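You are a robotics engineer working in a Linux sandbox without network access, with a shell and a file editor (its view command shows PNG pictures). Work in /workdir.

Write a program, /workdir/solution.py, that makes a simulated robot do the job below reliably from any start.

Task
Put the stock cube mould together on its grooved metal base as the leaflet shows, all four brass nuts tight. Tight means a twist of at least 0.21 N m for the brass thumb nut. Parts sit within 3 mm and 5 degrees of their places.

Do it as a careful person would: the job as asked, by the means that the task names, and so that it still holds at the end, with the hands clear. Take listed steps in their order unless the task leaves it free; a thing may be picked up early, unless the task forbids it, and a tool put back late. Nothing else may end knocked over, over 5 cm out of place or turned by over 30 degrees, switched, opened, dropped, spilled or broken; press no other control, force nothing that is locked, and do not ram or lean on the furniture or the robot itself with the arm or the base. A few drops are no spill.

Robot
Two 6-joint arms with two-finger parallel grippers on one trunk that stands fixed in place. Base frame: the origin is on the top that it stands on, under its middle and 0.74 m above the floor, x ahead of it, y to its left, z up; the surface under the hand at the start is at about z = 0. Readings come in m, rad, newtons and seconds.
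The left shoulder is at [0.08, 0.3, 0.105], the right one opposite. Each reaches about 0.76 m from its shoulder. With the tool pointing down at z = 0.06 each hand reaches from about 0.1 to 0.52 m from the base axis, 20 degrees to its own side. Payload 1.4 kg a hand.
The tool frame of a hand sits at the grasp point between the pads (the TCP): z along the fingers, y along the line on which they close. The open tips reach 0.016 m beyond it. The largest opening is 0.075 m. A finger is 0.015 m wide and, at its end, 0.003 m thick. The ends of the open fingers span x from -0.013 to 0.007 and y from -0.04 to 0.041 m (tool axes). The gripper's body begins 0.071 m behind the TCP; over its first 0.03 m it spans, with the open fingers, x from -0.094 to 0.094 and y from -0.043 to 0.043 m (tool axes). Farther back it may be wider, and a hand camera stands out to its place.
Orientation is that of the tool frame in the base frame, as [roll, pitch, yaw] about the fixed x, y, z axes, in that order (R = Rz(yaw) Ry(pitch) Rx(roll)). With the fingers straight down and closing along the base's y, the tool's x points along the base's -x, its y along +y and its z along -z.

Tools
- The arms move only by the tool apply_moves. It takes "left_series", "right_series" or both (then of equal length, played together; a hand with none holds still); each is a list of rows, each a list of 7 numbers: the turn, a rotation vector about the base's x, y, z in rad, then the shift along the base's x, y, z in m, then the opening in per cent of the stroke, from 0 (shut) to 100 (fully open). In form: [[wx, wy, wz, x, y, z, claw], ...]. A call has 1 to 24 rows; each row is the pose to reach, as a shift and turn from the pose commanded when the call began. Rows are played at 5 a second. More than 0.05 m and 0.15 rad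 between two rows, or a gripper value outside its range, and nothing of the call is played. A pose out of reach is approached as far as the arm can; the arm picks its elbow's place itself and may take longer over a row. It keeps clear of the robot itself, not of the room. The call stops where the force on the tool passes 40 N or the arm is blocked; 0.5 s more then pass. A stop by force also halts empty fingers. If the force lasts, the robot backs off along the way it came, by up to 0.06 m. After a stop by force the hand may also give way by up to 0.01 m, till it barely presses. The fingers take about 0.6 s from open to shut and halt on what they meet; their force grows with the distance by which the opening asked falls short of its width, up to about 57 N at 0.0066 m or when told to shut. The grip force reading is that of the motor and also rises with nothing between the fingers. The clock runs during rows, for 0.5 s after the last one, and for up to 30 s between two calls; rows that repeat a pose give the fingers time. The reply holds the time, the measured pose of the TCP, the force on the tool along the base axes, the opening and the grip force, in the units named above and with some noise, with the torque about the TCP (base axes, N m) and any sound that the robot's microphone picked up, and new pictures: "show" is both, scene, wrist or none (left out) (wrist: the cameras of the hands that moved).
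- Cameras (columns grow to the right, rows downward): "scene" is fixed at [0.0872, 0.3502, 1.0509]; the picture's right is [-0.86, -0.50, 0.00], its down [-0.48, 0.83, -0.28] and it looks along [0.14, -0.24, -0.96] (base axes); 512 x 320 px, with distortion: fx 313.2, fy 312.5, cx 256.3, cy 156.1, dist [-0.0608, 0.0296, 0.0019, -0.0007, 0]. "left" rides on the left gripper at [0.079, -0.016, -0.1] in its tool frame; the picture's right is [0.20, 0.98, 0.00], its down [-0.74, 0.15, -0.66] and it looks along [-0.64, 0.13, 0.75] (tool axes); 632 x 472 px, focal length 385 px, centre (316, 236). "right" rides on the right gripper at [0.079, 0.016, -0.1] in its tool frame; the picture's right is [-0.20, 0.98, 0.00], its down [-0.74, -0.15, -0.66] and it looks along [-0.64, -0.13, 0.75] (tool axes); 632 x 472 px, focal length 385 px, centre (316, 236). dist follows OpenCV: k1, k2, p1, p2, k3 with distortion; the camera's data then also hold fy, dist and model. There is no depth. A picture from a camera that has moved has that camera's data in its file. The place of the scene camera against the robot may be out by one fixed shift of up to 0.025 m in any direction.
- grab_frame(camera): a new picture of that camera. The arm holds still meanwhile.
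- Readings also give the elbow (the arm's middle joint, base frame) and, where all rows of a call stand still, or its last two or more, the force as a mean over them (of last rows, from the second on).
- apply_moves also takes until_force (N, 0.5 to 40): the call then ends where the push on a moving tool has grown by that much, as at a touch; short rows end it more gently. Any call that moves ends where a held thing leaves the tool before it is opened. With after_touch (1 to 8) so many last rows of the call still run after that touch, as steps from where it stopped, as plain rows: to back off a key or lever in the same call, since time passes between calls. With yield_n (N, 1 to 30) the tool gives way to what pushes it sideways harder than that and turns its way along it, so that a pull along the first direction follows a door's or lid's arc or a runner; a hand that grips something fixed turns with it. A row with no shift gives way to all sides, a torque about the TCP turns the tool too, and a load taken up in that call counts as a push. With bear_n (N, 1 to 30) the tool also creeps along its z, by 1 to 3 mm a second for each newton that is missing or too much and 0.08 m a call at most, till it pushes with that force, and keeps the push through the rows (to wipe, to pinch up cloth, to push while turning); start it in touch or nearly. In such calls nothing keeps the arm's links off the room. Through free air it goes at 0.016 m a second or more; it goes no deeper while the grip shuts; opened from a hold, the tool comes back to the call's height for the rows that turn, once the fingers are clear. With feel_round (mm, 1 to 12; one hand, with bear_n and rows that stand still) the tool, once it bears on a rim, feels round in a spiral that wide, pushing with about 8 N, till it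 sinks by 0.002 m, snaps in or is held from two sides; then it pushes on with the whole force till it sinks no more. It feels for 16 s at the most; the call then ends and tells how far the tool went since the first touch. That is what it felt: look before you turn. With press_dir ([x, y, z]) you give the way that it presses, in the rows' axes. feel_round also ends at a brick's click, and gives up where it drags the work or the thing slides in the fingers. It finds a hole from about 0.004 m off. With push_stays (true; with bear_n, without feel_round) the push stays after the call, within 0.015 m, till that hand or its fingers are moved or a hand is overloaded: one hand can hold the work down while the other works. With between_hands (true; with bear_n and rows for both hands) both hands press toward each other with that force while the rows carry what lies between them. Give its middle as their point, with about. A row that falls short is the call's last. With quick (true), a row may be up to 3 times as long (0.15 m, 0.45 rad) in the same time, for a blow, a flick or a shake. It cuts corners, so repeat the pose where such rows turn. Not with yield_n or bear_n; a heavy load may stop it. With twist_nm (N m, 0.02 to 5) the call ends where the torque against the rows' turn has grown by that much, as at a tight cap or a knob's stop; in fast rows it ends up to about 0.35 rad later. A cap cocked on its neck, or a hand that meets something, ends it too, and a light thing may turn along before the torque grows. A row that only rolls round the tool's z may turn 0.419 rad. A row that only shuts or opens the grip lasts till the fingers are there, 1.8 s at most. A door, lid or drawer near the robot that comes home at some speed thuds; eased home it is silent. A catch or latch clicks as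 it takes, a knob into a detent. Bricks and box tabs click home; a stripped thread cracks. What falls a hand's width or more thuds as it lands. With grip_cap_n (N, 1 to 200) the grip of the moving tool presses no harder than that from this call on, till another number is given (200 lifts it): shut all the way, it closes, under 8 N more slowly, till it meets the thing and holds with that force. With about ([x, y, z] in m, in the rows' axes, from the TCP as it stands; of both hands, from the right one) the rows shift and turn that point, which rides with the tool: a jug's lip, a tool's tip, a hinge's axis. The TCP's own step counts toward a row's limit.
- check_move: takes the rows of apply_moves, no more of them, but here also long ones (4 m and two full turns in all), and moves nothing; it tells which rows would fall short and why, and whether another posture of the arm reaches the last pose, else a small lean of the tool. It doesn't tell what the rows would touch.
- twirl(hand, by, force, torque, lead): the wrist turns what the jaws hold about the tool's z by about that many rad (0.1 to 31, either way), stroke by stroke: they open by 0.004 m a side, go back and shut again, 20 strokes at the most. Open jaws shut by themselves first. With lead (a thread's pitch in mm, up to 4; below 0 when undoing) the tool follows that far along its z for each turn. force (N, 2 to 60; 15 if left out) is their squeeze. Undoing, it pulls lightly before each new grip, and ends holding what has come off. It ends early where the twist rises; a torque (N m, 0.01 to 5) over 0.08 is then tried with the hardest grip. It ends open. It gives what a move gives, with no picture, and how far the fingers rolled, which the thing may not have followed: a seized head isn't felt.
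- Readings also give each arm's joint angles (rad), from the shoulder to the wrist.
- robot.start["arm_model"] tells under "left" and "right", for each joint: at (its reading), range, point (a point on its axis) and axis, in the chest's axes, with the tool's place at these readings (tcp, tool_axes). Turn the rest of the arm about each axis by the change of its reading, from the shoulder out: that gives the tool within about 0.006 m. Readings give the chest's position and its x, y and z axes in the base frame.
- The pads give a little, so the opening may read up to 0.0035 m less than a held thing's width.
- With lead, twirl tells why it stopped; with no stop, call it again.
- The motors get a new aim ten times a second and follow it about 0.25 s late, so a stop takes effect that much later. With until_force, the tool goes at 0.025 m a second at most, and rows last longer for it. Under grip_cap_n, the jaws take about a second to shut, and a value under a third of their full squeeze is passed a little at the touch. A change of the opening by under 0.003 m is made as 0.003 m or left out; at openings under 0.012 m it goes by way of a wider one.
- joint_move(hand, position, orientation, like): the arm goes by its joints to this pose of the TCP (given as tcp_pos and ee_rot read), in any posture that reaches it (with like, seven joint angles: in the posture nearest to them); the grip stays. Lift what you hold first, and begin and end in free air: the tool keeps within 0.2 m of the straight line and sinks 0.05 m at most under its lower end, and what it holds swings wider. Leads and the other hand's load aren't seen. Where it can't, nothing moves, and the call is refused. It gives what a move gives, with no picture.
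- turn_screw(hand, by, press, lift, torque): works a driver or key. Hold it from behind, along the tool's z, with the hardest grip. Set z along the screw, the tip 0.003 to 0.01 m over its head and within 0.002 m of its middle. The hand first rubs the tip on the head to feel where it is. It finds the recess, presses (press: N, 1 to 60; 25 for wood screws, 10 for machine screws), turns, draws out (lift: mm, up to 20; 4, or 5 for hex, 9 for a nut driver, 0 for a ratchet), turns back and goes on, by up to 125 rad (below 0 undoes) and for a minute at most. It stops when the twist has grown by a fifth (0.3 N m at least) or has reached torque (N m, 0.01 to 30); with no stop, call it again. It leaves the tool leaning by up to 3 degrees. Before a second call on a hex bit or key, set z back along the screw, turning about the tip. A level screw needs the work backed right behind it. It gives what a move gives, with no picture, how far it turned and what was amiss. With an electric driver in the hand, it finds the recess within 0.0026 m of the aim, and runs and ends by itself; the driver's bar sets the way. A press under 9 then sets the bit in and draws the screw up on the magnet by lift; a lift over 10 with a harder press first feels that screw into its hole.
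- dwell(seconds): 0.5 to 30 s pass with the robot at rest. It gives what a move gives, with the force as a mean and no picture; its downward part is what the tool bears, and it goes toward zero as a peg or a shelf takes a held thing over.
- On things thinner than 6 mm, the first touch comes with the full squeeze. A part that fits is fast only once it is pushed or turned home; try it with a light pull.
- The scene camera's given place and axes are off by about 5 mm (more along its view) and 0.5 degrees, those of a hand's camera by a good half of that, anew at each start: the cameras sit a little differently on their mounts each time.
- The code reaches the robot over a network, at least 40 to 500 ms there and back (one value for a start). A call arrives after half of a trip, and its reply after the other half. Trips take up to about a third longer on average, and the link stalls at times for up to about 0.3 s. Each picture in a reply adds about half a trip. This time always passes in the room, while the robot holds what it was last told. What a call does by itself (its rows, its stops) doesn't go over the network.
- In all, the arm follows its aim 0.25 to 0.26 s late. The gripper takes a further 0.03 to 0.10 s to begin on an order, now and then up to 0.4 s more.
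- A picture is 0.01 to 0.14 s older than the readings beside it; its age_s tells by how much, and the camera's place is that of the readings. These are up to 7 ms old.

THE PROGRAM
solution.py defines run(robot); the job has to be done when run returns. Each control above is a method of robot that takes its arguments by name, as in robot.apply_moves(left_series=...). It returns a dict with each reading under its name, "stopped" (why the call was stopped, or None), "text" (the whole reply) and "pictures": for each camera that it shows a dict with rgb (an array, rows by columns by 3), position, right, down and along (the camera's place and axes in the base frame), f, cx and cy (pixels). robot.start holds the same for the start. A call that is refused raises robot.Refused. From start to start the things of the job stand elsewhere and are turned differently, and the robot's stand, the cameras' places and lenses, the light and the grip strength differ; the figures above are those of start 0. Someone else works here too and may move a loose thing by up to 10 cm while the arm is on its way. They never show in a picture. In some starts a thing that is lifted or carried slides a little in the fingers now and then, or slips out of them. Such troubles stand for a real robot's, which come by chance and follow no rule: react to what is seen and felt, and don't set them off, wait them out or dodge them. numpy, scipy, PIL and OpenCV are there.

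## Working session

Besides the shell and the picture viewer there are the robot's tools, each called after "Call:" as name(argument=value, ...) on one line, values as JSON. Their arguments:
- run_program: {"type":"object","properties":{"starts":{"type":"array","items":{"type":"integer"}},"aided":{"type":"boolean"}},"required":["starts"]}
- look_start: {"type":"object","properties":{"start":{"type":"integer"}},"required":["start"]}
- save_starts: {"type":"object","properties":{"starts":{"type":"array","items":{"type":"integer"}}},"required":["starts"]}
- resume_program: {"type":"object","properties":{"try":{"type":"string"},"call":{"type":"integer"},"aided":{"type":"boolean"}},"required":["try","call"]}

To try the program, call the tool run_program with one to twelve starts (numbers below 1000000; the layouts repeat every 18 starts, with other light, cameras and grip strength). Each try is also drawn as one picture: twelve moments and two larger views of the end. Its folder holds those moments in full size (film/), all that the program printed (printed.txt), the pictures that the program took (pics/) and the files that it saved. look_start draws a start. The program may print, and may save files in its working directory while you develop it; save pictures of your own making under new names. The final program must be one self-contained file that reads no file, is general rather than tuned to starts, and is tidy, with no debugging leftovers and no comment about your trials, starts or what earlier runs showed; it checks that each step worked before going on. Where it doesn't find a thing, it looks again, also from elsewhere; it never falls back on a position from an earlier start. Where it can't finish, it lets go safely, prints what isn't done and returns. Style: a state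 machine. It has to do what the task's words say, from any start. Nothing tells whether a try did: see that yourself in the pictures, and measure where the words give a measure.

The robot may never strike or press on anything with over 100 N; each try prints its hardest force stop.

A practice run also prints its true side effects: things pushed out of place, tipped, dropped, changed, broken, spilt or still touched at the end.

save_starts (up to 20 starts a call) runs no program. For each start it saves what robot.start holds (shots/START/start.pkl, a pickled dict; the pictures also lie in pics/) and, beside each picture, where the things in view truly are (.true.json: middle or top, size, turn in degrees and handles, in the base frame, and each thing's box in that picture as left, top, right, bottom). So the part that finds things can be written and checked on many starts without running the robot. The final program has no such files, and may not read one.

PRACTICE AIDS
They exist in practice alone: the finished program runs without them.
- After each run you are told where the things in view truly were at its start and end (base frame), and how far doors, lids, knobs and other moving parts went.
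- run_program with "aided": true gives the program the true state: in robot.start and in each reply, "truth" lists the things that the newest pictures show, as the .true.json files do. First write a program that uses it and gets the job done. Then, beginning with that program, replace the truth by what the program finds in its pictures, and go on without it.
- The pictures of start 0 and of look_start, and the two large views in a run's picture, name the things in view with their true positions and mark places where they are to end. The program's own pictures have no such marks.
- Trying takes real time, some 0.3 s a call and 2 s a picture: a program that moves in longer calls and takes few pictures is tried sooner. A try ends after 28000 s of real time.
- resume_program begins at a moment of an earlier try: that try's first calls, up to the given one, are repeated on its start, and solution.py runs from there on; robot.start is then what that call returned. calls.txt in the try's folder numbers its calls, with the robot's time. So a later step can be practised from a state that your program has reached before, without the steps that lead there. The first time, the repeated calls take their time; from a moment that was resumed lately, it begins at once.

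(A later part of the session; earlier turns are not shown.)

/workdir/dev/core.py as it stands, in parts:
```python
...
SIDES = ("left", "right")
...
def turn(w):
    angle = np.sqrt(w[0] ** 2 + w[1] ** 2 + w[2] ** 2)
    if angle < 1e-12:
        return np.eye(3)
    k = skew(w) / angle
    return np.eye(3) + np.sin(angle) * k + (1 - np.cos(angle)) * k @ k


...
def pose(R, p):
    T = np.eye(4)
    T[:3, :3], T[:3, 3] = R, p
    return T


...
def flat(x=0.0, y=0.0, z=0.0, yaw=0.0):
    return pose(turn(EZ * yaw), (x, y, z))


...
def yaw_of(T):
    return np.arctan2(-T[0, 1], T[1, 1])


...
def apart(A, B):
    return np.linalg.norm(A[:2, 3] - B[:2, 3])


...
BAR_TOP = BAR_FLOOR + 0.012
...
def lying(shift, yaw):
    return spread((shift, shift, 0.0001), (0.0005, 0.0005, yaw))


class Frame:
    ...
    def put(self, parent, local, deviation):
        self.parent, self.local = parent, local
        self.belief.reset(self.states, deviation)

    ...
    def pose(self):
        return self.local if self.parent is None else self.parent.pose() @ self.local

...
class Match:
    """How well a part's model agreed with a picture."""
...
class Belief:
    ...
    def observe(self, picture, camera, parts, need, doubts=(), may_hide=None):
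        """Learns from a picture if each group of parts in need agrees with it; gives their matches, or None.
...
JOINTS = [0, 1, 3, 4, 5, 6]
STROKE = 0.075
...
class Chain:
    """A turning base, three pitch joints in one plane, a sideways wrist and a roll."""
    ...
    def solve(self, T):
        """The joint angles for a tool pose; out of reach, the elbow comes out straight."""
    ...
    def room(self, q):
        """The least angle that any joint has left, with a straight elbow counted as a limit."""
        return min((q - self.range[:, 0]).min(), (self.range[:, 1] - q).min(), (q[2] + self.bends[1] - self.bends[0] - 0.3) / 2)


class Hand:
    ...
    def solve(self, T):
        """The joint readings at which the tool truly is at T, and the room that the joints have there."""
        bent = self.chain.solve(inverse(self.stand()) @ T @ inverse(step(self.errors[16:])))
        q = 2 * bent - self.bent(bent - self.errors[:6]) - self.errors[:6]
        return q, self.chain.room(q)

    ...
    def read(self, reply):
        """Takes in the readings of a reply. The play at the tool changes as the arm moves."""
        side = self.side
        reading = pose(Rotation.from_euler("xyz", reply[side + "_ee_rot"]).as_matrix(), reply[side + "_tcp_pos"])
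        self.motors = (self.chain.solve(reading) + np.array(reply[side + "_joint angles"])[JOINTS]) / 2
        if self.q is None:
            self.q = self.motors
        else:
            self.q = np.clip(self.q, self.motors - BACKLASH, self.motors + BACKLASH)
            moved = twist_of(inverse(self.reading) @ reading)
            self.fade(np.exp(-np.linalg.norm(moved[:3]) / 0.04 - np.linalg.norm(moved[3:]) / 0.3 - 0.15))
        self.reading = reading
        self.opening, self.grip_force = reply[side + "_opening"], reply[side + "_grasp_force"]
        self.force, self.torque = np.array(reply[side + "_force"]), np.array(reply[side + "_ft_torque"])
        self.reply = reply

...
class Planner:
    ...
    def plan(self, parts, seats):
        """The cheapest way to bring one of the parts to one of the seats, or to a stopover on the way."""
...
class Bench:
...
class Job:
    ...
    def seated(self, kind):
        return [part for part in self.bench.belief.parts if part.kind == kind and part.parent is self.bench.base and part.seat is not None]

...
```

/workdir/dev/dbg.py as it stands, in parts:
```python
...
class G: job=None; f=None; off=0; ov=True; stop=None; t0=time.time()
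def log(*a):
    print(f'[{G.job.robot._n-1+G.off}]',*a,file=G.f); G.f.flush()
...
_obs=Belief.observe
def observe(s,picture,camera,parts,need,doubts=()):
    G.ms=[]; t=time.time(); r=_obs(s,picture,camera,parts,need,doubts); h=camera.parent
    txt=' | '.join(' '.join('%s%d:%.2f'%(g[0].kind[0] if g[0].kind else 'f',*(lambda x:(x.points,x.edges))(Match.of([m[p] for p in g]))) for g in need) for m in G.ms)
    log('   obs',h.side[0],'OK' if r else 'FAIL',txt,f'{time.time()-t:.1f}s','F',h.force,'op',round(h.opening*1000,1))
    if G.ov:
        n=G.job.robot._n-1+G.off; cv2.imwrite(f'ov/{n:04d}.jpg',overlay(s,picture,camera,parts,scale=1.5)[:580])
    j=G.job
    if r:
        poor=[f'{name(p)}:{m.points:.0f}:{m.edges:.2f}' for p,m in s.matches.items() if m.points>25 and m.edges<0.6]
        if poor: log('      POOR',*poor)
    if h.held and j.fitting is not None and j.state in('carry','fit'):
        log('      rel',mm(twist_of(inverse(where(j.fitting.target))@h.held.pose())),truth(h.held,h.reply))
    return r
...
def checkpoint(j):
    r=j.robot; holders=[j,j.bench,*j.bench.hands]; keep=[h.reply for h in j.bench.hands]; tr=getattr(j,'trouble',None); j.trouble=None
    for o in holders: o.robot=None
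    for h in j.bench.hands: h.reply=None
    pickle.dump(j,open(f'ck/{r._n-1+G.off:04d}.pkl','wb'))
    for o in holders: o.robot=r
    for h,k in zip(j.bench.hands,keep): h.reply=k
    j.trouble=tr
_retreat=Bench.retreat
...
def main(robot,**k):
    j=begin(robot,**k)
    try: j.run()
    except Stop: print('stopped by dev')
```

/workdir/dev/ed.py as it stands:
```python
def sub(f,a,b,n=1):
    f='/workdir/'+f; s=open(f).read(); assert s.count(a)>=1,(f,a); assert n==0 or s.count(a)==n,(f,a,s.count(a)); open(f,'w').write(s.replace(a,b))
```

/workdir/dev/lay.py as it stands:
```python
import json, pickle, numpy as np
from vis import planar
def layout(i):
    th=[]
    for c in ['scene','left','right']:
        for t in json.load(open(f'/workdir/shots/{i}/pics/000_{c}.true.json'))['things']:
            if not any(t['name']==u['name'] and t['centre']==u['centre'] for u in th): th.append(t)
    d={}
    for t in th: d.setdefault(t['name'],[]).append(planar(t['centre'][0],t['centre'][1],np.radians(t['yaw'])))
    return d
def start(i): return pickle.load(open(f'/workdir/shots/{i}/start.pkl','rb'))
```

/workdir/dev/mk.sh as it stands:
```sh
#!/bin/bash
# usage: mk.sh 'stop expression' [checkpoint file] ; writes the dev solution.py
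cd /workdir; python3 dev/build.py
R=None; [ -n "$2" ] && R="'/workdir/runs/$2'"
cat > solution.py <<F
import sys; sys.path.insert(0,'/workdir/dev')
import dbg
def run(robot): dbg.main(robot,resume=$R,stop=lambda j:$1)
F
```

```bash
cd /workdir; cat src/76_screw.py src/80_job.py; cat dev/pl.py dev/lg.sh dev/rec.py
```

```text
# ----------------------------------------------------------------------------------------------
# Turning a nut on its stud
# ----------------------------------------------------------------------------------------------

NUT_START = STUD_TOP - 0.005
# Twists as the wrist reads them (N m), which is about 0.1 more than the nut bears.
SNUG, FIRM, TIGHT = 0.2, 0.3, 0.42


class Screwing:
    def __init__(self, bench, nut):
        self.bench, self.nut = bench, nut
        self.hand, self.grip, self.yaws = bench.planner.strokes(nut)

    def goal(self, yaw, height=0.0):
        return raised(flat(*self.nut.pose()[:3, 3], yaw) @ self.grip.tool, height)

    def look(self):
        nut = self.nut
        if not self.bench.sight(self.hand, nut, alone=[nut], doubts=[{nut: spread((0, 0, 0.003), 0)}]):
            self.bench.watch(self.hand, nut)
        nut.seat = flat(*nut.seat[:2, 3], np.clip(nut.local[2, 3], BAR_TOP, NUT_START))

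    def approach(self):
        middle = np.median(self.yaws)
        self.bench.travel(self.hand, self.goal(middle, 0.025), self.grip.opening)
        self.look()
        self.hand.go(self.goal(middle))

    def wind_up(self):
        """Swings the open fingers back to where a stroke begins, and centres them on the nut."""
        hand, yaws = self.hand, self.yaws
        now = wrap(yaw_of(hand.pose() @ inverse(self.grip.tool)) - yaws.mean()) + yaws.mean()
        hand.trace([self.goal(yaw) for yaw in yaws[yaws >= min(now, yaws[0])][::3][::-1]], speed=3)
        self.bench.aim(hand, lambda: self.goal(yaws[0]), self.look, side=0.0025, height=0.002, lean=0.03, yaw=0.1)

    def let_go(self):
        self.hand.relax()
        self.hand.open_to(self.grip.opening, 2, grip_cap_n=200)

    def run_down(self):
        """Spins the nut down to just over its bar, with a light grip."""
        self.approach()
        for _ in range(int(70 / np.ptp(self.yaws))):
            self.wind_up()
            if self.nut.seat[2, 3] < BAR_TOP + 0.0013:
                return
            self.hand.open_to(0, 3, grip_cap_n=25)
            self.hand.trace([self.goal(yaw) for yaw in self.yaws[::-3][::-1]], speed=3, touch=True)
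            self.let_go()
        raise Setback("the nut doesn't run down")

    def twist(self):
        hand = self.hand
        return (hand.torque + np.cross(hand.pose()[:3, 3] - self.nut.pose()[:3, 3], hand.force))[2]

    def tighten(self):
        """Turns the nut on with the hardest grip, a bit at a time, until it holds against the resting wrist.

        Weak fingers slip before the twist reads tight; then a long run of firm readings will do.
        """
        self.approach()
        firm = 0
        for _ in range(int(32 / np.ptp(self.yaws))):
            self.wind_up()
            self.hand.open_to(0, 3, grip_cap_n=200)
            yaws, count = self.yaws[1:], 2
            while len(yaws):
                self.hand.trace([self.goal(yaw) for yaw in yaws[:count]], touch=True)
                twist = self.twist()
                firm += twist > FIRM
                if twist > TIGHT or firm > 8:
                    self.let_go()
                    return
                yaws, count = yaws[count:], 3 if firm or twist > SNUG else 8
            self.let_go()
        raise Setback("the nut doesn't get tight")


# ----------------------------------------------------------------------------------------------
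# The job
# ----------------------------------------------------------------------------------------------

STUDS = [(x, y) for x in (-STUD_X, STUD_X) for y in (-STUD_Y, STUD_Y)]
# The leaflet's steps, each with its seats on the base.
LEAFLET = {"long slat": [flat(0, (k - 1.5) * PITCH, GROOVE_FLOOR) for k in range(4)],
           "cross slat": [flat((k - 2.5) * PITCH, 0, BASE_TOP, np.pi / 2) for k in range(6)],
           "lid": [flat(0, 0, GRID_TOP - LID_SKIRT)],
           "bar": [flat(x, 0, BAR_FLOOR, np.pi / 2) for x in (-STUD_X, STUD_X)],
           "nut": [flat(x, y, NUT_START) for x, y in STUDS]}
# Sweeps of the hands (radius and spin), each of which shows the table from another side.
SWEEPS = ((0.22, 0.0), (0.2, -1.4), (0.14, 0.0), (0.2, 1.4))
PATIENCE = 10
# Where the machine goes on to when one of its last states fails.
WAY_OUT = {"give_up": "set_down", "set_down": "clear", "clear": "report"}


class Job:
    """The state machine. Each state is a method that gives the name of the next one."""

    def __init__(self, robot):
        self.robot, self.bench = robot, Bench(robot)
        self.state, self.plan, self.fitting, self.wanted, self.trouble = "survey", None, None, None, None
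        self.detours, self.sweeps = 0, 0
        self.rounds = collections.Counter()

    def run(self):
        while self.state:
            try:
                self.state = getattr(self, self.state)()
            except (Setback, self.robot.Refused) as trouble:
                print(f"{self.state}: {trouble}")
                self.trouble, self.detours = trouble, self.detours + 1
                self.state = WAY_OUT.get(self.state, "give_up" if self.detours > PATIENCE else "recover")

    def seated(self, kind):
        return [part for part in self.bench.belief.parts if part.kind == kind and part.parent is self.bench.base and part.seat is not None]

    def open_seats(self, kind):
        return [Target(self.bench.base, seat, True) for seat in LEAFLET[kind]
                if all(apart(seat, part.seat) > 0.01 for part in self.seated(kind))]

    def survey(self):
        for hand in self.bench.hands:
            hand.calibrate(self.robot.start["pictures"][hand.side])
        self.bench.glance(self.robot.start["pictures"]["scene"])
        self.bench.sweep()
        for kind in self.bench.missing():
            self.bench.visit_hints(kind, 3)
        return "choose"

    def choose(self):
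        bench = self.bench
        held = bench.working and bench.working.held
        kind = next((kind for kind in LEAFLET if self.open_seats(kind)), None)
        parts = [held] if held else [part for part in bench.belief.known(kind) if part not in self.seated(kind)]
        if bench.base.local is None or kind and not parts:
            self.wanted = "base" if bench.base.local is None else kind.replace("slat", "rack")
            return "search"
        if kind is None:
            return "screw"
        seats = sorted(self.open_seats(kind), key=lambda seat: -apart(where(seat), parts[0].root().pose()))
        begun = [(part, seat) for part in parts for seat in seats if apart(part.pose(), where(seat)) < 0.014]
        if begun:
            parts, seats = [begun[0][0]], [begun[0][1]]
        if held and held.kind != kind:
            self.plan = bench.planner.aside(held)
        else:
            self.plan = bench.planner.plan(parts, seats[:1] if kind.endswith("slat") else seats)
        if self.plan is None:
            raise Setback(f"no way was found to bring a {kind} to its place")
        self.fitting = Fitting(bench, self.plan)
        return "carry" if held else "pick"

    def search(self):
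        bench = self.bench
        if bench.working and not bench.working.held:
            bench.park(bench.working)
        bench.glance(self.robot.grab_frame(camera="scene")["pictures"]["scene"])
        if self.wanted not in bench.missing():
            return "give_up"
        bench.visit_hints(self.wanted, 3)
        if self.wanted in bench.missing():
            self.sweeps += 1
            bench.sweep(*SWEEPS[(self.sweeps - 1) % len(SWEEPS)])
            bench.visit_hints(self.wanted, 3)
        if self.wanted in bench.missing():
            raise Setback(f"a {self.wanted} is still missing")
        return "choose"

    def pick(self):
        self.bench.pick(self.plan)
        return "carry"

    def carry(self):
        if not self.fitting.interlocked():
            self.fitting.carry()
        return "fit"

    def fit(self):
        self.fitting.fit()
        return "release"

    def release(self):
        self.fitting.release()
        return "inspect"

    def inspect(self):
        self.fitting.inspect()
        if self.plan.target.seat:
            return "progress"
        self.detours += 1
        return "give_up" if self.detours > PATIENCE else "choose"

    def screw(self):
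        """Goes round the nuts three times: to run them down, to tighten them, and to make sure that they stayed tight."""
        nut = min(self.seated("nut"), key=lambda nut: (self.rounds[nut], nut.pose()[1, 3]))
        if self.rounds[nut] == 3:
            return "clear"
        if self.rounds[nut] == 0:
            Screwing(self.bench, nut).run_down()
        else:
            Screwing(self.bench, nut).tighten()
        self.rounds[nut] += 1
        return "progress"

    def progress(self):
        self.detours = 0
        self.bench.planner.mishaps.clear()
        return "choose"

    def recover(self):
        bench, hand = self.bench, self.bench.working
        if hand:
            bench.planner.mishaps.append((hand, hand.pose()))
            if hand.held and self.fitting.interlocked():
                return "release"
        if isinstance(self.trouble, Lost) and self.trouble.part.parent in bench.hands:
            self.trouble.part.loosen(2 * SLIPPED)
        elif isinstance(self.trouble, Lost):
            bench.forget(self.trouble.part)
        if hand:
            bench.retreat(hand)
        return "choose"

    def give_up(self):
        """Puts a part that is still held into a rack or onto the table."""
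        bench, hand = self.bench, self.bench.working
        if hand and hand.held and not self.fitting.interlocked():
            bench.retreat(hand)
            plan = hand.held and bench.planner.aside(hand.held)
            if not plan:
                return "set_down"
            self.fitting = Fitting(bench, plan)
            self.fitting.carry()
            self.fitting.fit()
        if hand and hand.held:
            self.fitting.release()
        return "clear"

    def set_down(self):
        """Lowers a part that couldn't be put away until it touches something."""
        hand = self.bench.working
        if hand.held:
            hand.go(raised(hand.pose(), -apply(hand.pose(), hand.loaded_points())[:, 2].min()), 0.005, until_force=6)
        return "clear"

    def clear(self):
        if hand := self.bench.working:
            hand.held = None
            self.bench.retreat(hand)
            self.bench.park(hand)
        return "report"

    def report(self):
        undone = [f"{len(self.open_seats(kind))} x {kind} not in place" for kind in LEAFLET if self.open_seats(kind)]
        if loose := sum(self.rounds[nut] < 2 for nut in self.bench.things["nut"]):
            undone.append(f"{loose} x nut not tight")
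        print("Not done: " + ", ".join(undone) if undone else "The mould is together and its four nuts are tight.")


def run(robot):
    Job(robot).run()
import sys; sys.path.insert(0,'/workdir/dev')
from rp import *
import time
from lay import layout,start
Hand.barred=lambda s,T:j.bench.room.leeway(T)<0.008
class R:
    class Refused(Exception): pass
for i in range(18):
    r=R(); r.start=start(i); j=Job(r); b=j.bench; d=layout(i); b.room.bare[:]=1
    for k,n in (('base','mould base'),('lid','mould lid'),('bar','clamp bar'),('nut','brass thumb nut')):
        for p,T in zip(b.things[k],d.get(n,[])): p.put(None,flat(*T[:2,3],0,yaw_of(T)),lying(.001,.01))
    for n in ('long','cross'):
        Ts=d[n+' slat']; b.things[n+' rack'][0].put(None,flat(*np.mean([t[:2,3] for t in Ts],0),0,yaw_of(Ts[0])),lying(.001,.01))
    out=[]; t=time.time()
    for _ in range(24):
        try: st=j.choose()
        except Setback as e: out.append(str(e)); break
        if st!='pick': break
        p=j.plan; out.append(f"{p.part.kind[:2]}{p.hand.side[0].upper()}{p.grip.tilt*10:.0f}/{p.cost:.1f}"+('' if abs(p.grip.tips[0,3])<.01 else '@%d'%(p.grip.tips[0,3]*100))+('' if p.target.seat else '>'))
        if p.target.parent: lodge(p.part,p.target.parent,p.target.local)
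        else: p.part.put(None,p.target.local,lying(.001,.01))
    print(i,f'{time.time()-t:.0f}s',' '.join(out))
#!/bin/bash
# lg.sh run from to [pattern]
awk -v a=$2 -v b=$3 '{n=substr($1,2)+0} n>=a&&n<=b' /workdir/runs/$1/dbg.txt | grep -v LAST | grep "${4:-.}" | sed 's/TRUTH \[[^]]*\]//; s/  */ /g; s/array//g; s/\[ /[/g' | cut -c1-${W:-170}
"""Development wrapper: logs every call and reply to log.pkl (pictures as files)."""
import pickle, time, cv2, os, numpy as np
class Rec:
    def __init__(s,robot):
        s._r=robot; s.Refused=robot.Refused; s.start=robot.start; s._n=0; s._f=open('log.pkl','wb'); os.makedirs('im',exist_ok=True)
        s._log('start',{},robot.start,0)
    def _log(s,name,kw,r,dt):
        r=dict(r); pics={}
        for c,p in (r.get('pictures') or {}).items():
            p=dict(p); f=f'im/{s._n:04d}_{c}.png'; cv2.imwrite(f,p.pop('rgb')[:,:,::-1],[cv2.IMWRITE_PNG_COMPRESSION,1]); p['file']=f; pics[c]=p
        r['pictures']=pics
        pickle.dump((s._n,name,kw,r,dt),s._f); s._f.flush(); s._n+=1
    def note(s,tag,**kw):
        pickle.dump((s._n-1,'note',dict(tag=tag,**kw),{},0),s._f); s._f.flush()
    def __getattr__(s,name):
        def call(**kw):
            t=time.time()
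            try: r=getattr(s._r,name)(**kw)
            except s.Refused as e:
                s._log(name,kw,{'refused':str(e)},time.time()-t); raise
            s._log(name,kw,r,time.time()-t); return r
        return call
def load(d):
    out=[]
    with open(d+'/log.pkl','rb') as f:
        while True:
            try: out.append(pickle.load(f))
            except EOFError: break
    return out
def picture(d,p):
    p=dict(p); p['rgb']=cv2.imread(d+'/'+p['file'])[:,:,::-1].copy(); return p
```

```bash
cd /workdir; cat dev/ed.py dev/rp.py dev/dv.py; python3 - <<'E'
import sys; sys.path.insert(0,'dev')
from ed import sub
sub('dev/dbg.py',"    for h in j.bench.hands: h.reply=None\n","    pics=[h.picture for h in j.bench.hands]\n    for h in j.bench.hands: h.reply=h.picture=None\n")
sub('dev/dbg.py',"    for h,k in zip(j.bench.hands,keep): h.reply=k\n","    for h,k,p in zip(j.bench.hands,keep,pics): h.reply=k; h.picture=p\n")
E
dev/mk.sh False; OMP_NUM_THREADS=1 python3 dev/pl.py 2>&1 | cut -c1-260; ls runs
```

```text
def sub(f,a,b,n=1):
    f='/workdir/'+f; s=open(f).read(); assert s.count(a)>=1,(f,a); assert n==0 or s.count(a)==n,(f,a,s.count(a)); open(f,'w').write(s.replace(a,b))
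"""Offline replay: feeds the logged replies of a run to a checkpointed job."""
from dv import *
import core, pickle, rec
np.set_printoptions(precision=1,suppress=True,linewidth=200)
mm=lambda v:np.asarray(v)*1000
class Halt(Exception): pass
class Fake:
    class Refused(Exception): pass
    def __init__(s,d,n):
        s.d=d; s.L={e[0]:e for e in rec.load(d) if e[1]!='note'}; s.n=n; s.start=s.get(0); s.halt=10**9
    def get(s,n):
        r=dict(s.L[n][3]); r['pictures']={c:rec.picture(s.d,p) for c,p in r.get('pictures',{}).items()}; return r
    def __getattr__(s,name):
        def call(**kw):
            if s.n>=s.halt: raise Halt()
            s.n+=1; return s.get(s.n)
        return call
def job(run,n):
    d='/workdir/runs/'+run; r=Fake(d,n)
    if n==0: return Job(r)
    j=pickle.load(open(f'{d}/ck/{n:04d}.pkl','rb'))
    for o in [j,j.bench,*j.bench.hands]: o.robot=r
    for h in j.bench.hands: h.reply=r.get(n)
    for p in j.bench.belief.parts: p.shape=SHAPES[p.kind]
    return j
def until_observe(j,n):
    """Runs the job up to the observation of call n; gives its arguments."""
    o=Belief.observe; got=[]
    def f(s,*a,**k):
        if j.robot.n>=n: got.append(a); raise Halt()
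        return o(s,*a,**k)
    Belief.observe=f
    try: j.run()
    except Halt: pass
    Belief.observe=o
    return got[0]
"""development drawing"""
from core import *
def overlay(belief,picture,camera,parts,gain=1.5,scale=2):
    im=np.clip(picture.rgb[:,:,::-1].astype('f')*gain,0,255).astype(np.uint8)
    im[picture.free==0]=(im[picture.free==0]*0.7+np.array([40,0,0])).astype('uint8')
    im=cv2.resize(im,None,fx=scale,fy=scale,interpolation=cv2.INTER_CUBIC)
    if parts:
        f=Fit(belief,picture,camera,parts,np.zeros(STATES)); P,_=f.placed(np.array(f.seen))
        for p in picture.pixels(P):
            if picture.lookup(picture.free,p[None])[0]: cv2.circle(im,tuple((((p+.5)*scale-.5)*16).astype(int)),int(9*scale),(0,0,255),-1,cv2.LINE_AA,4)
    return im
def sheet(ims,cols,out,scale=1.0):
    ims=[cv2.resize(i,None,fx=scale,fy=scale,interpolation=cv2.INTER_AREA) for i in ims]
    h=max(i.shape[0] for i in ims); w=max(i.shape[1] for i in ims)
    ims=[cv2.copyMakeBorder(i,0,h-i.shape[0],0,w-i.shape[1],0) for i in ims]
    while len(ims)%cols: ims.append(ims[0]*0)
    cv2.imwrite(out,np.vstack([np.hstack(ims[r:r+cols]) for r in range(0,len(ims),cols)]))
def from_truth(belief,things,dev=(0.001,0.01)):
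    names={'mould base':'base','mould lid':'lid','clamp bar':'bar','brass thumb nut':'nut'}; d={}
    for t in things: d.setdefault(t['name'],[]).append(flat(t['centre'][0],t['centre'][1],0,np.radians(t['yaw'])))
    out={}
    for n,k in names.items():
        for T in d.get(n,[]):
            p=belief.part(k); p.put(None,T,lying(*dev)); out.setdefault(k,[]).append(p)
    for n in ('long','cross'):
        Ts=d[n+' slat']; T=Ts[0].copy(); T[:3,3]=np.mean([t[:3,3] for t in Ts],0)
        r=belief.part(n+' rack'); r.put(None,T,lying(*dev)); out[r.kind]=[r]
        for y in r.shape.slots:
            p=belief.part(n+' slat'); p.put(r,flat(0,y,RACK_FLOOR),spread((.0005,.0003,.0001),(.015,.001,.002))); out.setdefault(p.kind,[]).append(p)
    return out
def plot(x,y,title='',w=420,h=300,line=False):
    x,y=np.asarray(x,float),np.asarray(y,float); im=np.full((h,w,3),255,np.uint8)
    X=lambda v:(40+(v-x.min())/(np.ptp(x)+1e-9)*(w-50)); Y=lambda v:(h-20-(v-y.min())/(np.ptp(y)+1e-9)*(h-45))
    cv2.line(im,(int(X(0)),0),(int(X(0)),h),(200,200,200)); cv2.line(im,(0,int(Y(0))),(w,int(Y(0))),(200,200,200))
    P=np.c_[X(x),Y(y)].astype(np.int32)
    if line: cv2.polylines(im,[P],False,(0,150,0))
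    for p in P: cv2.circle(im,tuple(map(int,p)),2,(200,0,0),-1)
    for t,p in ((title,(60,14)),(f'{y.max():.3g}',(0,28)),(f'{y.min():.3g}',(0,h-20)),(f'{x.min():.3g}',(40,h-4)),(f'{x.max():.3g}',(w-45,h-4))): cv2.putText(im,t,p,0,.42,(0,0,0))
    return im
0 4s loL0/0.3 loL0/0.3 loL0/0.3 loL0/0.3 crL1/0.8 crL1/0.8 crL1/0.8 crL1/0.8 crL1/0.8 crL1/0.8 liR5/0.6 baR3/0.9 baL6/1.4 nuR2/0.3 nuL6/0.7
1 5s loL0/0.3 loL0/0.2 loL0/0.2 loL0/0.3 crL1/0.8 crL1/0.8 crL1/0.8 crL1/0.8 crL1/0.8 crL1/1.0 liR3/0.5 baR1/0.7 baL4/1.0 nuR0/0.2 nuR4/0.4
2 5s loL1/0.4 loL0/0.3 loL0/0.3 loL0/0.3 crL2/1.1 crL1/0.9 crL1/0.8 crL1/0.8 crL1/0.8 crL1/0.8 liR3/0.6 baR2/0.7 baR6/1.3 nuL0/0.2 nuR0/0.3
3 5s loL2/0.4 loL1/0.4 loL1/0.4 loL1/0.4 crL4/1.8 crL2/1.2 crL1/1.0 crL1/0.8 crL1/0.8 crL1/0.8 liR2/0.4 baL1/0.6 baR1/0.6 nuR0/0.2 nuL0/0.4
4 5s loR5/0.6 loL4/0.6 loL3/0.5 loL2/0.5 crR6/2.7 crL5/2.2 crL3/1.8@-3 crL3/1.4 crL2/1.1 crL1/1.0 liR0/0.3 baR0/0.5 baR2/0.8 nuR0/0.2 nuR0/0.3
5 4s loL0/0.3 loL0/0.2 loL0/0.2 loL0/0.3 crL1/0.8 crL1/0.8 crL1/0.8 crL1/0.9 crL1/1.0 crL2/1.1 liL4/0.6 baL0/0.5 baL1/0.6 nuL0/0.2 nuL0/0.3
6 5s loR0/0.3 loR0/0.3 loR0/0.3 loR0/0.3 crR2/1.5@-3 crR3/1.8@-3 crR5/2.2 crR6/2.6 crL6/3.0@-3 crL5/2.3 liR0/0.3 baR0/0.6 baR0/0.6 nuR0/0.2 nuR0/0.2
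7 5s loR1/0.3 loR0/0.3 loR0/0.3 loR1/0.3 crR5/2.1 crR4/2.3@-3 crR5/2.5@-3 crR6/2.8@-3 crL6/2.9@-3 crL6/2.5 liR0/0.3 baR0/0.5 baR1/1.5@5 nuR0/0.2 nuR0/0.2 nuR0/0.3
8 16s loL0/0.3 loL0/0.3 loL0/0.5 loL0/1.3@6 crL1/0.8 crL1/0.8 crL1/0.8 crL1/0.7 crL1/0.7 crL1/0.7 liR2/0.5 baR1/0.7 baL1/0.8 nuR0/0.2 no way was found to bring a nut to its place
9 5s loL0/0.3 loL0/0.2 loL0/0.2 loL0/0.3 crL2/1.1 crL2/1.1 crL2/1.1 crL2/1.1 crL2/1.1 crL2/1.2 liR0/0.4 baR1/0.6 baR1/1.3@-2 nuR0/0.2 nuL0/0.2
10 5s loR4/0.6 loR4/0.6 loL4/0.6 loL2/0.5 crL6/2.9@-3 crL5/2.4 crL3/2.0@-3 crL2/1.7@-3 crL3/1.5 crL2/1.2 liR0/0.3 baR0/0.5 baR2/0.8 nuR0/0.2 nuR3/0.4
11 5s loL0/0.3 loL0/0.3 loL0/0.3 loL0/0.4 crL1/0.8 crL1/0.8 crL1/0.8 crL1/0.8 crL1/0.8 crL1/0.8 liR6/0.7 baL3/0.9 baL4/1.0 nuL0/0.2 nuL0/0.3
12 5s loL3/0.6 loL2/0.5 loL1/0.4 loL0/0.5 crL3/1.9@-3 crL3/1.5 crL2/1.1 crL1/0.9 crL1/0.8 crL1/0.8 liR2/0.4 baR1/0.6 baR4/1.0 nuR0/0.2 nuL0/0.3
13 6s loL0/0.3 loL0/0.3 loL0/0.3 loL0/0.9@3 crL0/0.7 crL0/0.7 crL0/0.7 crL0/0.7 crL1/0.7 crL1/0.8 liR0/0.3 baR1/0.6 baR2/0.7 nuR0/0.3 nuR-4/1.6
14 5s loL0/0.3 loL0/0.2 loL0/0.2 loL0/0.3 crL1/0.8 crL1/0.8 crL1/0.8 crL1/0.8 crL1/0.8 crL1/0.8 liL5/0.7 baL0/0.5 baL0/0.6 nuL0/0.2 nuL1/0.4
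15 5s loL0/0.3 loL0/0.3 loL0/0.3 loL0/0.3 crL1/0.8 crL1/0.8 crL1/0.8 crL1/0.8 crL1/0.8 crL1/0.8 liR5/0.7 baR3/1.0 baL3/0.9 nuL0/0.2 nuL0/0.4
16 6s loR2/0.5 loR2/0.4 loR2/0.5 loL3/0.5 crL0/2.3> crR1/0.9 crL6/2.6 crL5/2.2 crL2/1.7@-3 crL2/1.3 crL2/1.1 liR0/0.4 baR0/0.6 baR2/0.7 nuR0/0.2 nuR0/0.3
17 6s loL3/0.6 loL2/0.5 loL1/0.4 loL1/0.4 crL3/1.9@-3 crL3/1.5 crL2/1.1 crL1/1.0 crL1/0.9 crL1/0.8 liR2/0.5 baR1/0.8 baL1/0.9 nuR0/0.2 nuL0/0.2
002_start1
017_start0
017_start1
017_start2
017_start3
018_start9
019_start0
019_start1
019_start2
019_start3
019_start4
019_start5
020_start10
020_start11
020_start12
020_start2
020_start4
020_start5
020_start6
020_start7
020_start8
020_start9
```

```bash
cd /workdir; rm -rf runs/017_* runs/018_* ; du -sh runs
```

```text
4.5G	runs
```

Call:
run_program(starts=[26,13,22,16], aided=true)

```text
start 26: the program crashed; ended at 135 s after 46 calls; force stops 0; side effects: none; picture: runs/021_start26/film.png
truly, at the start (base frame, m): mould base middle [0.307, 0.084, 0.039], turned -87.0 degrees; long slat middle [0.155, 0.33, 0.025], turned -78.0 degrees; long slat middle [0.185, 0.336, 0.025], turned -78.0 degrees; long slat middle [0.214, 0.342, 0.025], turned -78.0 degrees; long slat middle [0.243, 0.348, 0.025], turned -78.0 degrees; cross slat middle [0.4, 0.402, 0.021], turned 11.0 degrees; cross slat middle [0.406, 0.371, 0.021], turned 11.0 degrees; cross slat middle [0.412, 0.34, 0.021], turned 11.0 degrees; cross slat middle [0.418, 0.309, 0.021], turned 11.0 degrees; cross slat middle [0.424, 0.277, 0.021], turned 11.0 degrees; cross slat middle [0.43, 0.246, 0.021], turned 11.0 degrees; mould lid middle [0.403, -0.185, 0.018], turned -90.0 degrees; clamp bar middle [0.303, -0.174, 0.006], turned -90.0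 degrees; clamp bar middle [0.168, -0.162, 0.006], turned -9.0 degrees; brass thumb nut middle [0.239, -0.076, 0.008], turned -1.0 degrees; brass thumb nut middle [0.129, -0.245, 0.008], turned -67.0 degrees
truly, at the end (base frame, m): mould base middle [0.307, 0.084, 0.039], turned -87.0 degrees; long slat middle [0.155, 0.33, 0.025], turned -78.0 degrees; long slat middle [0.185, 0.336, 0.025], turned -78.0 degrees; long slat middle [0.214, 0.342, 0.025], turned -78.0 degrees; long slat middle [0.243, 0.348, 0.025], turned -78.0 degrees; cross slat middle [0.4, 0.402, 0.021], turned 11.0 degrees; cross slat middle [0.406, 0.371, 0.021], turned 11.0 degrees; mould lid middle [0.403, -0.185, 0.018], turned -90.0 degrees; clamp bar middle [0.303, -0.174, 0.006], turned -90.0 degrees; clamp bar middle [0.168, -0.162, 0.006], turned -9.0 degrees; brass thumb nut middle [0.239, -0.076, 0.008], turned -1.0 degrees; brass thumb nut middle [0.129, -0.245, 0.008], turned -67.0 degrees; brass thumb nut middle [0.117, -0.035, 0.008], turned -64.0 degrees; brass thumb nut middle [0.142, -0.346, 0.008], turned -69.0 degrees; slat holder middle [0.199, 0.339, 0.008], turned -78.0 degrees; slat holder middle [0.415, 0.324, 0.008], turned 11.0 degrees
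Traceback (most recent call last):
  File "solution.py", line 3, in run
    def run(robot): dbg.main(robot,resume=None,stop=lambda j:False)
                    ~~~~~~~~^^^^^^^^^^^^^^^^^^^^^^^^^^^^^^^^^^^^^^^
  File "/workdir/dev/dbg.py", line 111, in main
    try: j.run()
         ~~~~~^^
  File "/workdir/dev/core.py", line 2016, in run
    self.state = getattr(self, self.state)()
                 ~~~~~~~~~~~~~~~~~~~~~~~~~^^
  File "/workdir/dev/dbg.py", line 95, in g
    try: return f(s)
                ~^^^
  File "/workdir/dev/core.py", line 2078, in pick
    self.bench.pick(self.plan)
    ~~~~~~~~~~~~~~~^^^^^^^^^^^
  File "/workdir/dev/core.py", line 1744, in pick
    look()
    ~~~~^^
  File "/workdir/dev/core.py", line 1740, in look
    self.watch(hand, part)
    ~~~~~~~~~~^^^^^^^^^^^^
  File "/workdir/dev/core.py", line 1579, in watch
    if part and self.sight(hand, part, alone={part} - {root}, doubts=[{root: lying(0.012, 0.15)}], may_hide=may_hide):
                ~~~~~~~~~~^^^^^^^^^^^^^^^^^^^^^^^^^^^^^^^^^^^^^^^^^^^^^^^^^^^^^^^^^^^^^^^^^^^^^^^^^^^^^^^^^^^^^^^^^^^
  File "/workdir/dev/dbg.py", line 63, in sight
    r=_sight(s,hand,*a,**k)
  File "/workdir/dev/core.py", line 1574, in sight
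    return self.belief.observe(picture, hand.camera, parts, groups, doubts, may_hide)
           ~~~~~~~~~~~~~~~~~~~^^^^^^^^^^^^^^^^^^^^^^^^^^^^^^^^^^^^^^^^^^^^^^^^^^^^^^^
TypeError: observe() takes from 5 to 6 positional arguments but 7 were given

start 13: the program crashed; ended at 107 s after 37 calls; force stops 0; side effects: none; picture: runs/021_start13/film.png
truly, at the start (base frame, m): mould base middle [0.226, 0.073, 0.039], turned -4.0 degrees; long slat middle [0.183, 0.331, 0.025], turned -74.0 degrees; long slat middle [0.212, 0.339, 0.025], turned -74.0 degrees; long slat middle [0.24, 0.347, 0.025], turned -74.0 degrees; long slat middle [0.269, 0.355, 0.025], turned -74.0 degrees; cross slat middle [0.404, 0.383, 0.021], turned 3.0 degrees; cross slat middle [0.406, 0.351, 0.021], turned 3.0 degrees; cross slat middle [0.407, 0.319, 0.021], turned 3.0 degrees; cross slat middle [0.409, 0.287, 0.021], turned 3.0 degrees; cross slat middle [0.41, 0.256, 0.021], turned 3.0 degrees; cross slat middle [0.412, 0.224, 0.021], turned 3.0 degrees; mould lid middle [0.401, -0.191, 0.018], turned -91.0 degrees; clamp bar middle [0.289, -0.193, 0.006], turned -92.0 degrees; clamp bar middle [0.204, -0.14, 0.006], turned -86.0 degrees; brass thumb nut middle [0.021, -0.178, 0.008], turned 179.0 degrees; brass thumb nut middle [0.454, -0.033, 0.008], turned 136.0 degrees
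truly, at the end (base frame, m): mould base middle [0.226, 0.073, 0.039], turned -4.0 degrees; long slat middle [0.183, 0.331, 0.025], turned -74.0 degrees; long slat middle [0.212, 0.339, 0.025], turned -74.0 degrees; long slat middle [0.24, 0.347, 0.025], turned -74.0 degrees; long slat middle [0.269, 0.355, 0.025], turned -74.0 degrees; cross slat middle [0.404, 0.383, 0.021], turned 3.0 degrees; cross slat middle [0.406, 0.351, 0.021], turned 3.0 degrees; cross slat middle [0.407, 0.319, 0.021], turned 3.0 degrees; cross slat middle [0.409, 0.287, 0.021], turned 3.0 degrees; cross slat middle [0.41, 0.256, 0.021], turned 3.0 degrees; cross slat middle [0.412, 0.224, 0.021], turned 3.0 degrees; mould lid middle [0.401, -0.191, 0.018], turned -91.0 degrees; clamp bar middle [0.289, -0.193, 0.006], turned -92.0 degrees; clamp bar middle [0.204, -0.14, 0.006], turned -86.0 degrees; brass thumb nut middle [0.021, -0.178, 0.008], turned 179.0 degrees; brass thumb nut middle [0.103, -0.18, 0.008], turned 178.0 degrees
Traceback (most recent call last):
  File "solution.py", line 3, in run
    def run(robot): dbg.main(robot,resume=None,stop=lambda j:False)
                    ~~~~~~~~^^^^^^^^^^^^^^^^^^^^^^^^^^^^^^^^^^^^^^^
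  File "/workdir/dev/dbg.py", line 111, in main
    try: j.run()
         ~~~~~^^
  File "/workdir/dev/core.py", line 2016, in run
    self.state = getattr(self, self.state)()
                 ~~~~~~~~~~~~~~~~~~~~~~~~~^^
  File "/workdir/dev/dbg.py", line 95, in g
    try: return f(s)
                ~^^^
  File "/workdir/dev/core.py", line 2078, in pick
    self.bench.pick(self.plan)
    ~~~~~~~~~~~~~~~^^^^^^^^^^^
  File "/workdir/dev/core.py", line 1744, in pick
    look()
    ~~~~^^
  File "/workdir/dev/core.py", line 1740, in look
    self.watch(hand, part)
    ~~~~~~~~~~^^^^^^^^^^^^
  File "/workdir/dev/core.py", line 1579, in watch
    if part and self.sight(hand, part, alone={part} - {root}, doubts=[{root: lying(0.012, 0.15)}], may_hide=may_hide):
                ~~~~~~~~~~^^^^^^^^^^^^^^^^^^^^^^^^^^^^^^^^^^^^^^^^^^^^^^^^^^^^^^^^^^^^^^^^^^^^^^^^^^^^^^^^^^^^^^^^^^^
  File "/workdir/dev/dbg.py", line 63, in sight
    r=_sight(s,hand,*a,**k)
  File "/workdir/dev/core.py", line 1574, in sight
    return self.belief.observe(picture, hand.camera, parts, groups, doubts, may_hide)
           ~~~~~~~~~~~~~~~~~~~^^^^^^^^^^^^^^^^^^^^^^^^^^^^^^^^^^^^^^^^^^^^^^^^^^^^^^^
TypeError: observe() takes from 5 to 6 positional arguments but 7 were given

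start 22: the program crashed; ended at 105 s after 38 calls; force stops 0; side effects: none; picture: runs/021_start22/film.png
truly, at the start (base frame, m): mould base middle [0.381, -0.075, 0.039], turned -96.0 degrees; long slat middle [0.21, 0.207, 0.025], turned -103.0 degrees; long slat middle [0.239, 0.2, 0.025], turned -103.0 degrees; long slat middle [0.268, 0.194, 0.025], turned -103.0 degrees; long slat middle [0.297, 0.187, 0.025], turned -103.0 degrees; cross slat middle [0.434, 0.276, 0.021], turned 4.0 degrees; cross slat middle [0.436, 0.244, 0.021], turned 4.0 degrees; cross slat middle [0.438, 0.213, 0.021], turned 4.0 degrees; cross slat middle [0.44, 0.181, 0.021], turned 4.0 degrees; cross slat middle [0.442, 0.149, 0.021], turned 4.0 degrees; cross slat middle [0.444, 0.117, 0.021], turned 4.0 degrees; mould lid middle [0.436, -0.331, 0.018], turned -75.0 degrees; clamp bar middle [0.237, -0.338, 0.006], turned -87.0 degrees; clamp bar middle [0.3, -0.368, 0.006], turned -85.0 degrees; brass thumb nut middle [0.168, -0.183, 0.008], turned 141.0 degrees; brass thumb nut middle [0.097, -0.433, 0.008], turned 80.0 degrees
truly, at the end (base frame, m): mould base middle [0.381, -0.075, 0.039], turned -96.0 degrees; long slat middle [0.21, 0.207, 0.025], turned -103.0 degrees; long slat middle [0.239, 0.2, 0.025], turned -103.0 degrees; long slat middle [0.268, 0.194, 0.025], turned -103.0 degrees; long slat middle [0.297, 0.187, 0.025], turned -103.0 degrees; cross slat middle [0.434, 0.276, 0.021], turned 4.0 degrees; cross slat middle [0.436, 0.244, 0.021], turned 4.0 degrees; cross slat middle [0.438, 0.213, 0.021], turned 4.0 degrees; cross slat middle [0.44, 0.181, 0.021], turned 4.0 degrees; cross slat middle [0.442, 0.149, 0.021],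 turned 4.0 degrees; cross slat middle [0.444, 0.117, 0.021], turned 4.0 degrees; mould lid middle [0.436, -0.331, 0.018], turned -75.0 degrees; clamp bar middle [0.237, -0.338, 0.006], turned -87.0 degrees; clamp bar middle [0.3, -0.368, 0.006], turned -85.0 degrees; brass thumb nut middle [0.097, -0.433, 0.008], turned 80.0 degrees; brass thumb nut middle [0.262, -0.511, 0.008], turned -2.0 degrees
Traceback (most recent call last):
  File "solution.py", line 3, in run
    def run(robot): dbg.main(robot,resume=None,stop=lambda j:False)
                    ~~~~~~~~^^^^^^^^^^^^^^^^^^^^^^^^^^^^^^^^^^^^^^^
  File "/workdir/dev/dbg.py", line 111, in main
    try: j.run()
         ~~~~~^^
  File "/workdir/dev/core.py", line 2016, in run
    self.state = getattr(self, self.state)()
                 ~~~~~~~~~~~~~~~~~~~~~~~~~^^
  File "/workdir/dev/dbg.py", line 95, in g
    try: return f(s)
                ~^^^
  File "/workdir/dev/core.py", line 2078, in pick
    self.bench.pick(self.plan)
    ~~~~~~~~~~~~~~~^^^^^^^^^^^
  File "/workdir/dev/core.py", line 1744, in pick
    look()
    ~~~~^^
  File "/workdir/dev/core.py", line 1740, in look
    self.watch(hand, part)
    ~~~~~~~~~~^^^^^^^^^^^^
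  File "/workdir/dev/core.py", line 1579, in watch
    if part and self.sight(hand, part, alone={part} - {root}, doubts=[{root: lying(0.012, 0.15)}], may_hide=may_hide):
                ~~~~~~~~~~^^^^^^^^^^^^^^^^^^^^^^^^^^^^^^^^^^^^^^^^^^^^^^^^^^^^^^^^^^^^^^^^^^^^^^^^^^^^^^^^^^^^^^^^^^^
  File "/workdir/dev/dbg.py", line 63, in sight
    r=_sight(s,hand,*a,**k)
  File "/workdir/dev/core.py", line 1574, in sight
    return self.belief.observe(picture, hand.camera, parts, groups, doubts, may_hide)
           ~~~~~~~~~~~~~~~~~~~^^^^^^^^^^^^^^^^^^^^^^^^^^^^^^^^^^^^^^^^^^^^^^^^^^^^^^^
TypeError: observe() takes from 5 to 6 positional arguments but 7 were given

start 16: the program crashed; ended at 99 s after 32 calls; force stops 0; side effects: none; picture: runs/021_start16/film.png
truly, at the start (base frame, m): mould base middle [0.397, -0.079, 0.039], turned -92.0 degrees; long slat middle [0.137, 0.146, 0.025], turned -106.0 degrees; long slat middle [0.166, 0.138, 0.025], turned -106.0 degrees; long slat middle [0.195, 0.13, 0.025], turned -106.0 degrees; long slat middle [0.224, 0.122, 0.025], turned -106.0 degrees; cross slat middle [0.489, 0.263, 0.021], turned -17.0 degrees; cross slat middle [0.48, 0.232, 0.021], turned -17.0 degrees; cross slat middle [0.47, 0.202, 0.021], turned -17.0 degrees; cross slat middle [0.46, 0.172, 0.021], turned -17.0 degrees; cross slat middle [0.451, 0.141, 0.021], turned -17.0 degrees; cross slat middle [0.441, 0.111, 0.021], turned -17.0 degrees; mould lid middle [0.451, -0.315, 0.018], turned -90.0 degrees; clamp bar middle [0.322, -0.331, 0.006], turned -66.0 degrees; clamp bar middle [0.276, -0.516, 0.006], turned -7.0 degrees; brass thumb nut middle [0.236, -0.301, 0.008], turned -68.0 degrees; brass thumb nut middle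 [0.246, -0.135, 0.008], turned -166.0 degrees
truly, at the end (base frame, m): mould base middle [0.397, -0.079, 0.039], turned -92.0 degrees; long slat middle [0.137, 0.146, 0.025], turned -106.0 degrees; long slat middle [0.166, 0.138, 0.025], turned -106.0 degrees; long slat middle [0.195, 0.13, 0.025], turned -106.0 degrees; long slat middle [0.224, 0.122, 0.025], turned -106.0 degrees; cross slat middle [0.489, 0.263, 0.021], turned -17.0 degrees; cross slat middle [0.48, 0.232, 0.021], turned -17.0 degrees; cross slat middle [0.47, 0.202, 0.021], turned -17.0 degrees; cross slat middle [0.46, 0.172, 0.021], turned -17.0 degrees; cross slat middle [0.451, 0.141, 0.021], turned -17.0 degrees; cross slat middle [0.441, 0.111, 0.021], turned -17.0 degrees; mould lid middle [0.451, -0.315, 0.018], turned -90.0 degrees; clamp bar middle [0.322, -0.331, 0.006], turned -66.0 degrees; clamp bar middle [0.276, -0.516, 0.006], turned -7.0 degrees; brass thumb nut middle [0.236, -0.301, 0.008], turned -68.0 degrees; brass thumb nut middle [0.217, -0.24, 0.008], turned 164.0 degrees
Traceback (most recent call last):
  File "solution.py", line 3, in run
    def run(robot): dbg.main(robot,resume=None,stop=lambda j:False)
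                    ~~~~~~~~^^^^^^^^^^^^^^^^^^^^^^^^^^^^^^^^^^^^^^^
  File "/workdir/dev/dbg.py", line 111, in main
    try: j.run()
         ~~~~~^^
  File "/workdir/dev/core.py", line 2016, in run
    self.state = getattr(self, self.state)()
                 ~~~~~~~~~~~~~~~~~~~~~~~~~^^
  File "/workdir/dev/dbg.py", line 95, in g
    try: return f(s)
                ~^^^
  File "/workdir/dev/core.py", line 2078, in pick
    self.bench.pick(self.plan)
    ~~~~~~~~~~~~~~~^^^^^^^^^^^
  File "/workdir/dev/core.py", line 1744, in pick
    look()
    ~~~~^^
  File "/workdir/dev/core.py", line 1740, in look
    self.watch(hand, part)
    ~~~~~~~~~~^^^^^^^^^^^^
  File "/workdir/dev/core.py", line 1579, in watch
    if part and self.sight(hand, part, alone={part} - {root}, doubts=[{root: lying(0.012, 0.15)}], may_hide=may_hide):
                ~~~~~~~~~~^^^^^^^^^^^^^^^^^^^^^^^^^^^^^^^^^^^^^^^^^^^^^^^^^^^^^^^^^^^^^^^^^^^^^^^^^^^^^^^^^^^^^^^^^^^
  File "/workdir/dev/dbg.py", line 63, in sight
    r=_sight(s,hand,*a,**k)
  File "/workdir/dev/core.py", line 1574, in sight
    return self.belief.observe(picture, hand.camera, parts, groups, doubts, may_hide)
           ~~~~~~~~~~~~~~~~~~~^^^^^^^^^^^^^^^^^^^^^^^^^^^^^^^^^^^^^^^^^^^^^^^^^^^^^^^
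TypeError: observe() takes from 5 to 6 positional arguments but 7 were given
```

```bash
cd /workdir; rm -rf runs/021_*; python3 - <<'E'
import sys; sys.path.insert(0,'dev')
from ed import sub
sub('dev/dbg.py',"def observe(s,picture,camera,parts,need,doubts=()):","def observe(s,picture,camera,parts,need,*a,**k):")
sub('dev/dbg.py',"r=_obs(s,picture,camera,parts,need,doubts)","r=_obs(s,picture,camera,parts,need,*a,**k)")
sub('dev/dbg.py',"    except Stop: print('stopped by dev')","    except Stop: print('stopped by dev')\n    except Exception: log('CRASH',traceback.format_exc()); print('CRASH',traceback.format_exc()[-200:])")
E
cat > dev/smoke.py <<'E'
"""Kinematic smoke test: perfect arms, perfect eyes. usage: smoke.py layout [random trouble rate]"""
import sys,os; sys.path.insert(0,'/workdir/dev')
from dv import *
import core
from lay import layout,start
i=int(sys.argv[1]); rate=float(sys.argv[2]) if len(sys.argv)>2 else 0; rnd=np.random.default_rng(i)
os.makedirs('/tmp/smoke',exist_ok=True); os.chdir('/tmp/smoke')
class R:
    class Refused(Exception): pass
    def __init__(s):
        s.start=start(i); s.r={k:v for k,v in s.start.items() if k not in('pictures','truth')}; s.ch={d:Chain(s.start,d) for d in SIDES}; s.n=0
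    def apply_moves(s,show=None,**k):
        s.n+=1; r=s.r; pics={}
        for d in SIDES:
            rows=k.get(d+'_series')
            if not rows: continue
            a=np.diff(np.r_[[np.zeros(7)],rows],axis=0); f=3 if k.get('quick') else 1
            assert len(rows)<=24 and np.linalg.norm(a[:,3:6],axis=1).max()<=0.05*f+1e-9
            T=pose(turn(np.array(rows[-1][:3]))@Rotation.from_euler('xyz',r[d+'_ee_rot']).as_matrix(),np.array(r[d+'_tcp_pos'])+rows[-1][3:6])
            q=np.zeros(7); q[JOINTS]=s.ch[d].solve(T); j=dbg.G.job; h=j.bench.hands[SIDES.index(d)]
            op=rows[-1][6]*STROKE/100
            if op==0:
                op=0.027 if j.state=='screw' else h.grip.width if h.held else j.plan.grip.width
                if j.state=='screw' and np.abs(rows[-1][:3]).max()>0.1:
                    n=min(j.seated('nut'),key=lambda n:apart(n.pose(),h.pose())); n.seat=n.local=flat(*n.seat[:2,3],max(BAR_TOP,n.seat[2,3]-0.002))
            r.update({d+'_tcp_pos':list(T[:3,3]),d+'_ee_rot':list(Rotation.from_matrix(T[:3,:3]).as_euler('xyz')),d+'_joint angles':list(q),d+'_opening':op,d+'_ft_torque':[0,0,rnd.uniform(0,.6)]})
            if show: pics[d]=s.start['pictures'][d]
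        return dict(r,stopped='force' if rnd.random()<rate/4 and not show else None,text='',pictures=pics)
    def check_move(s,**k): return dict(text='')
    def grab_frame(s,camera): return dict(s.r,pictures={camera:s.start['pictures'][camera]})
core.DEAD_BAND*=0.01; core.BACKLASH*=0
bad=[0]
def learn(s,picture,camera,parts):
    if rnd.random()<rate: bad[0]=rnd.integers(1,12)
    bad[0]=max(0,bad[0]-1); return {p:Match(100,0.2 if bad[0] else 0.9) for p in parts}
Belief.learn=learn
d=layout(i); d['brass thumb nut']=d['brass thumb nut'][:1]+[flat(.2,-.02),flat(.2,.02),flat(.25,-.45)]
def discover(b,views):
    b.room.bare[:]=1
    for k,n in (('base','mould base'),('lid','mould lid'),('bar','clamp bar'),('nut','brass thumb nut')):
        for p,T in zip(b.things[k],d.get(n,[])):
            if p.local is None: p.put(None,flat(*T[:2,3],0,yaw_of(T)),lying(.001,.01))
    for n in ('long','cross'):
        Ts=d[n+' slat']; b.things[n+' rack'][0].put(None,flat(*np.mean([t[:2,3] for t in Ts],0),0,yaw_of(Ts[0])),lying(.001,.01))
Bench.discover=discover
import rec; rec.cv2=type('c',(),dict(imwrite=lambda *a:0,IMWRITE_PNG_COMPRESSION=0))
import dbg
r=R(); dbg.main(r,ov=False); print(r.n,'calls')
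E
OMP_NUM_THREADS=1 timeout 500 python3 dev/smoke.py 0 | tail -20; grep -A30 CRASH /tmp/smoke/dbg.txt | tail -12
```

```text
The mould is together and its four nuts are tight.
656 calls
```

```bash
cd /workdir; for i in 1 4 7; do OMP_NUM_THREADS=1 timeout 180 python3 dev/smoke.py $i 0.01 | tail -12 | cut -c1-150; grep -A30 CRASH /tmp/smoke/dbg.txt | tail -12; echo; done
```

```text
fit: the base isn't where it was
inspect: the cross slat isn't home
inspect: the nut isn't where it was
pick: the nut isn't where it was
pick: the nut isn't where it was
pick: the nut isn't where it was
screw: right arm: force
The mould is together and its four nuts are tight.
731 calls

pick: the lid isn't where it was
inspect: the bar isn't where it was
The mould is together and its four nuts are tight.
654 calls
```

```bash
cd /workdir; OMP_NUM_THREADS=1 timeout 280 python3 -u dev/smoke.py 1 0.01 | tail -22 | cut -c1-150;  tail -3 /tmp/smoke/dbg.txt | cut -c1-200; grep PLAN /tmp/smoke/dbg.txt | tail -3
```

```text
carry: the base isn't where it was
choose: no way was found to bring a nut to its place
choose: no way was found to bring a nut to its place
choose: no way was found to bring a nut to its place
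choose: no way was found to bring a nut to its place
choose: no way was found to bring a nut to its place
choose: no way was found to bring a nut to its place
choose: no way was found to bring a nut to its place
choose: no way was found to bring a nut to its place
choose: no way was found to bring a nut to its place
choose: no way was found to bring a nut to its place
choose: no way was found to bring a nut to its place
Not done: 1 x nut not in place, 4 x nut not tight
434 calls
[433] STATE clear 147s
[435]   travel right [  0.   -0.1  -0.  195.1  44.   -0.1]
[435] STATE report 148s
[433] PLAN None 14.9s
[433] PLAN None 12.4s
[433] PLAN None 12.4s
```

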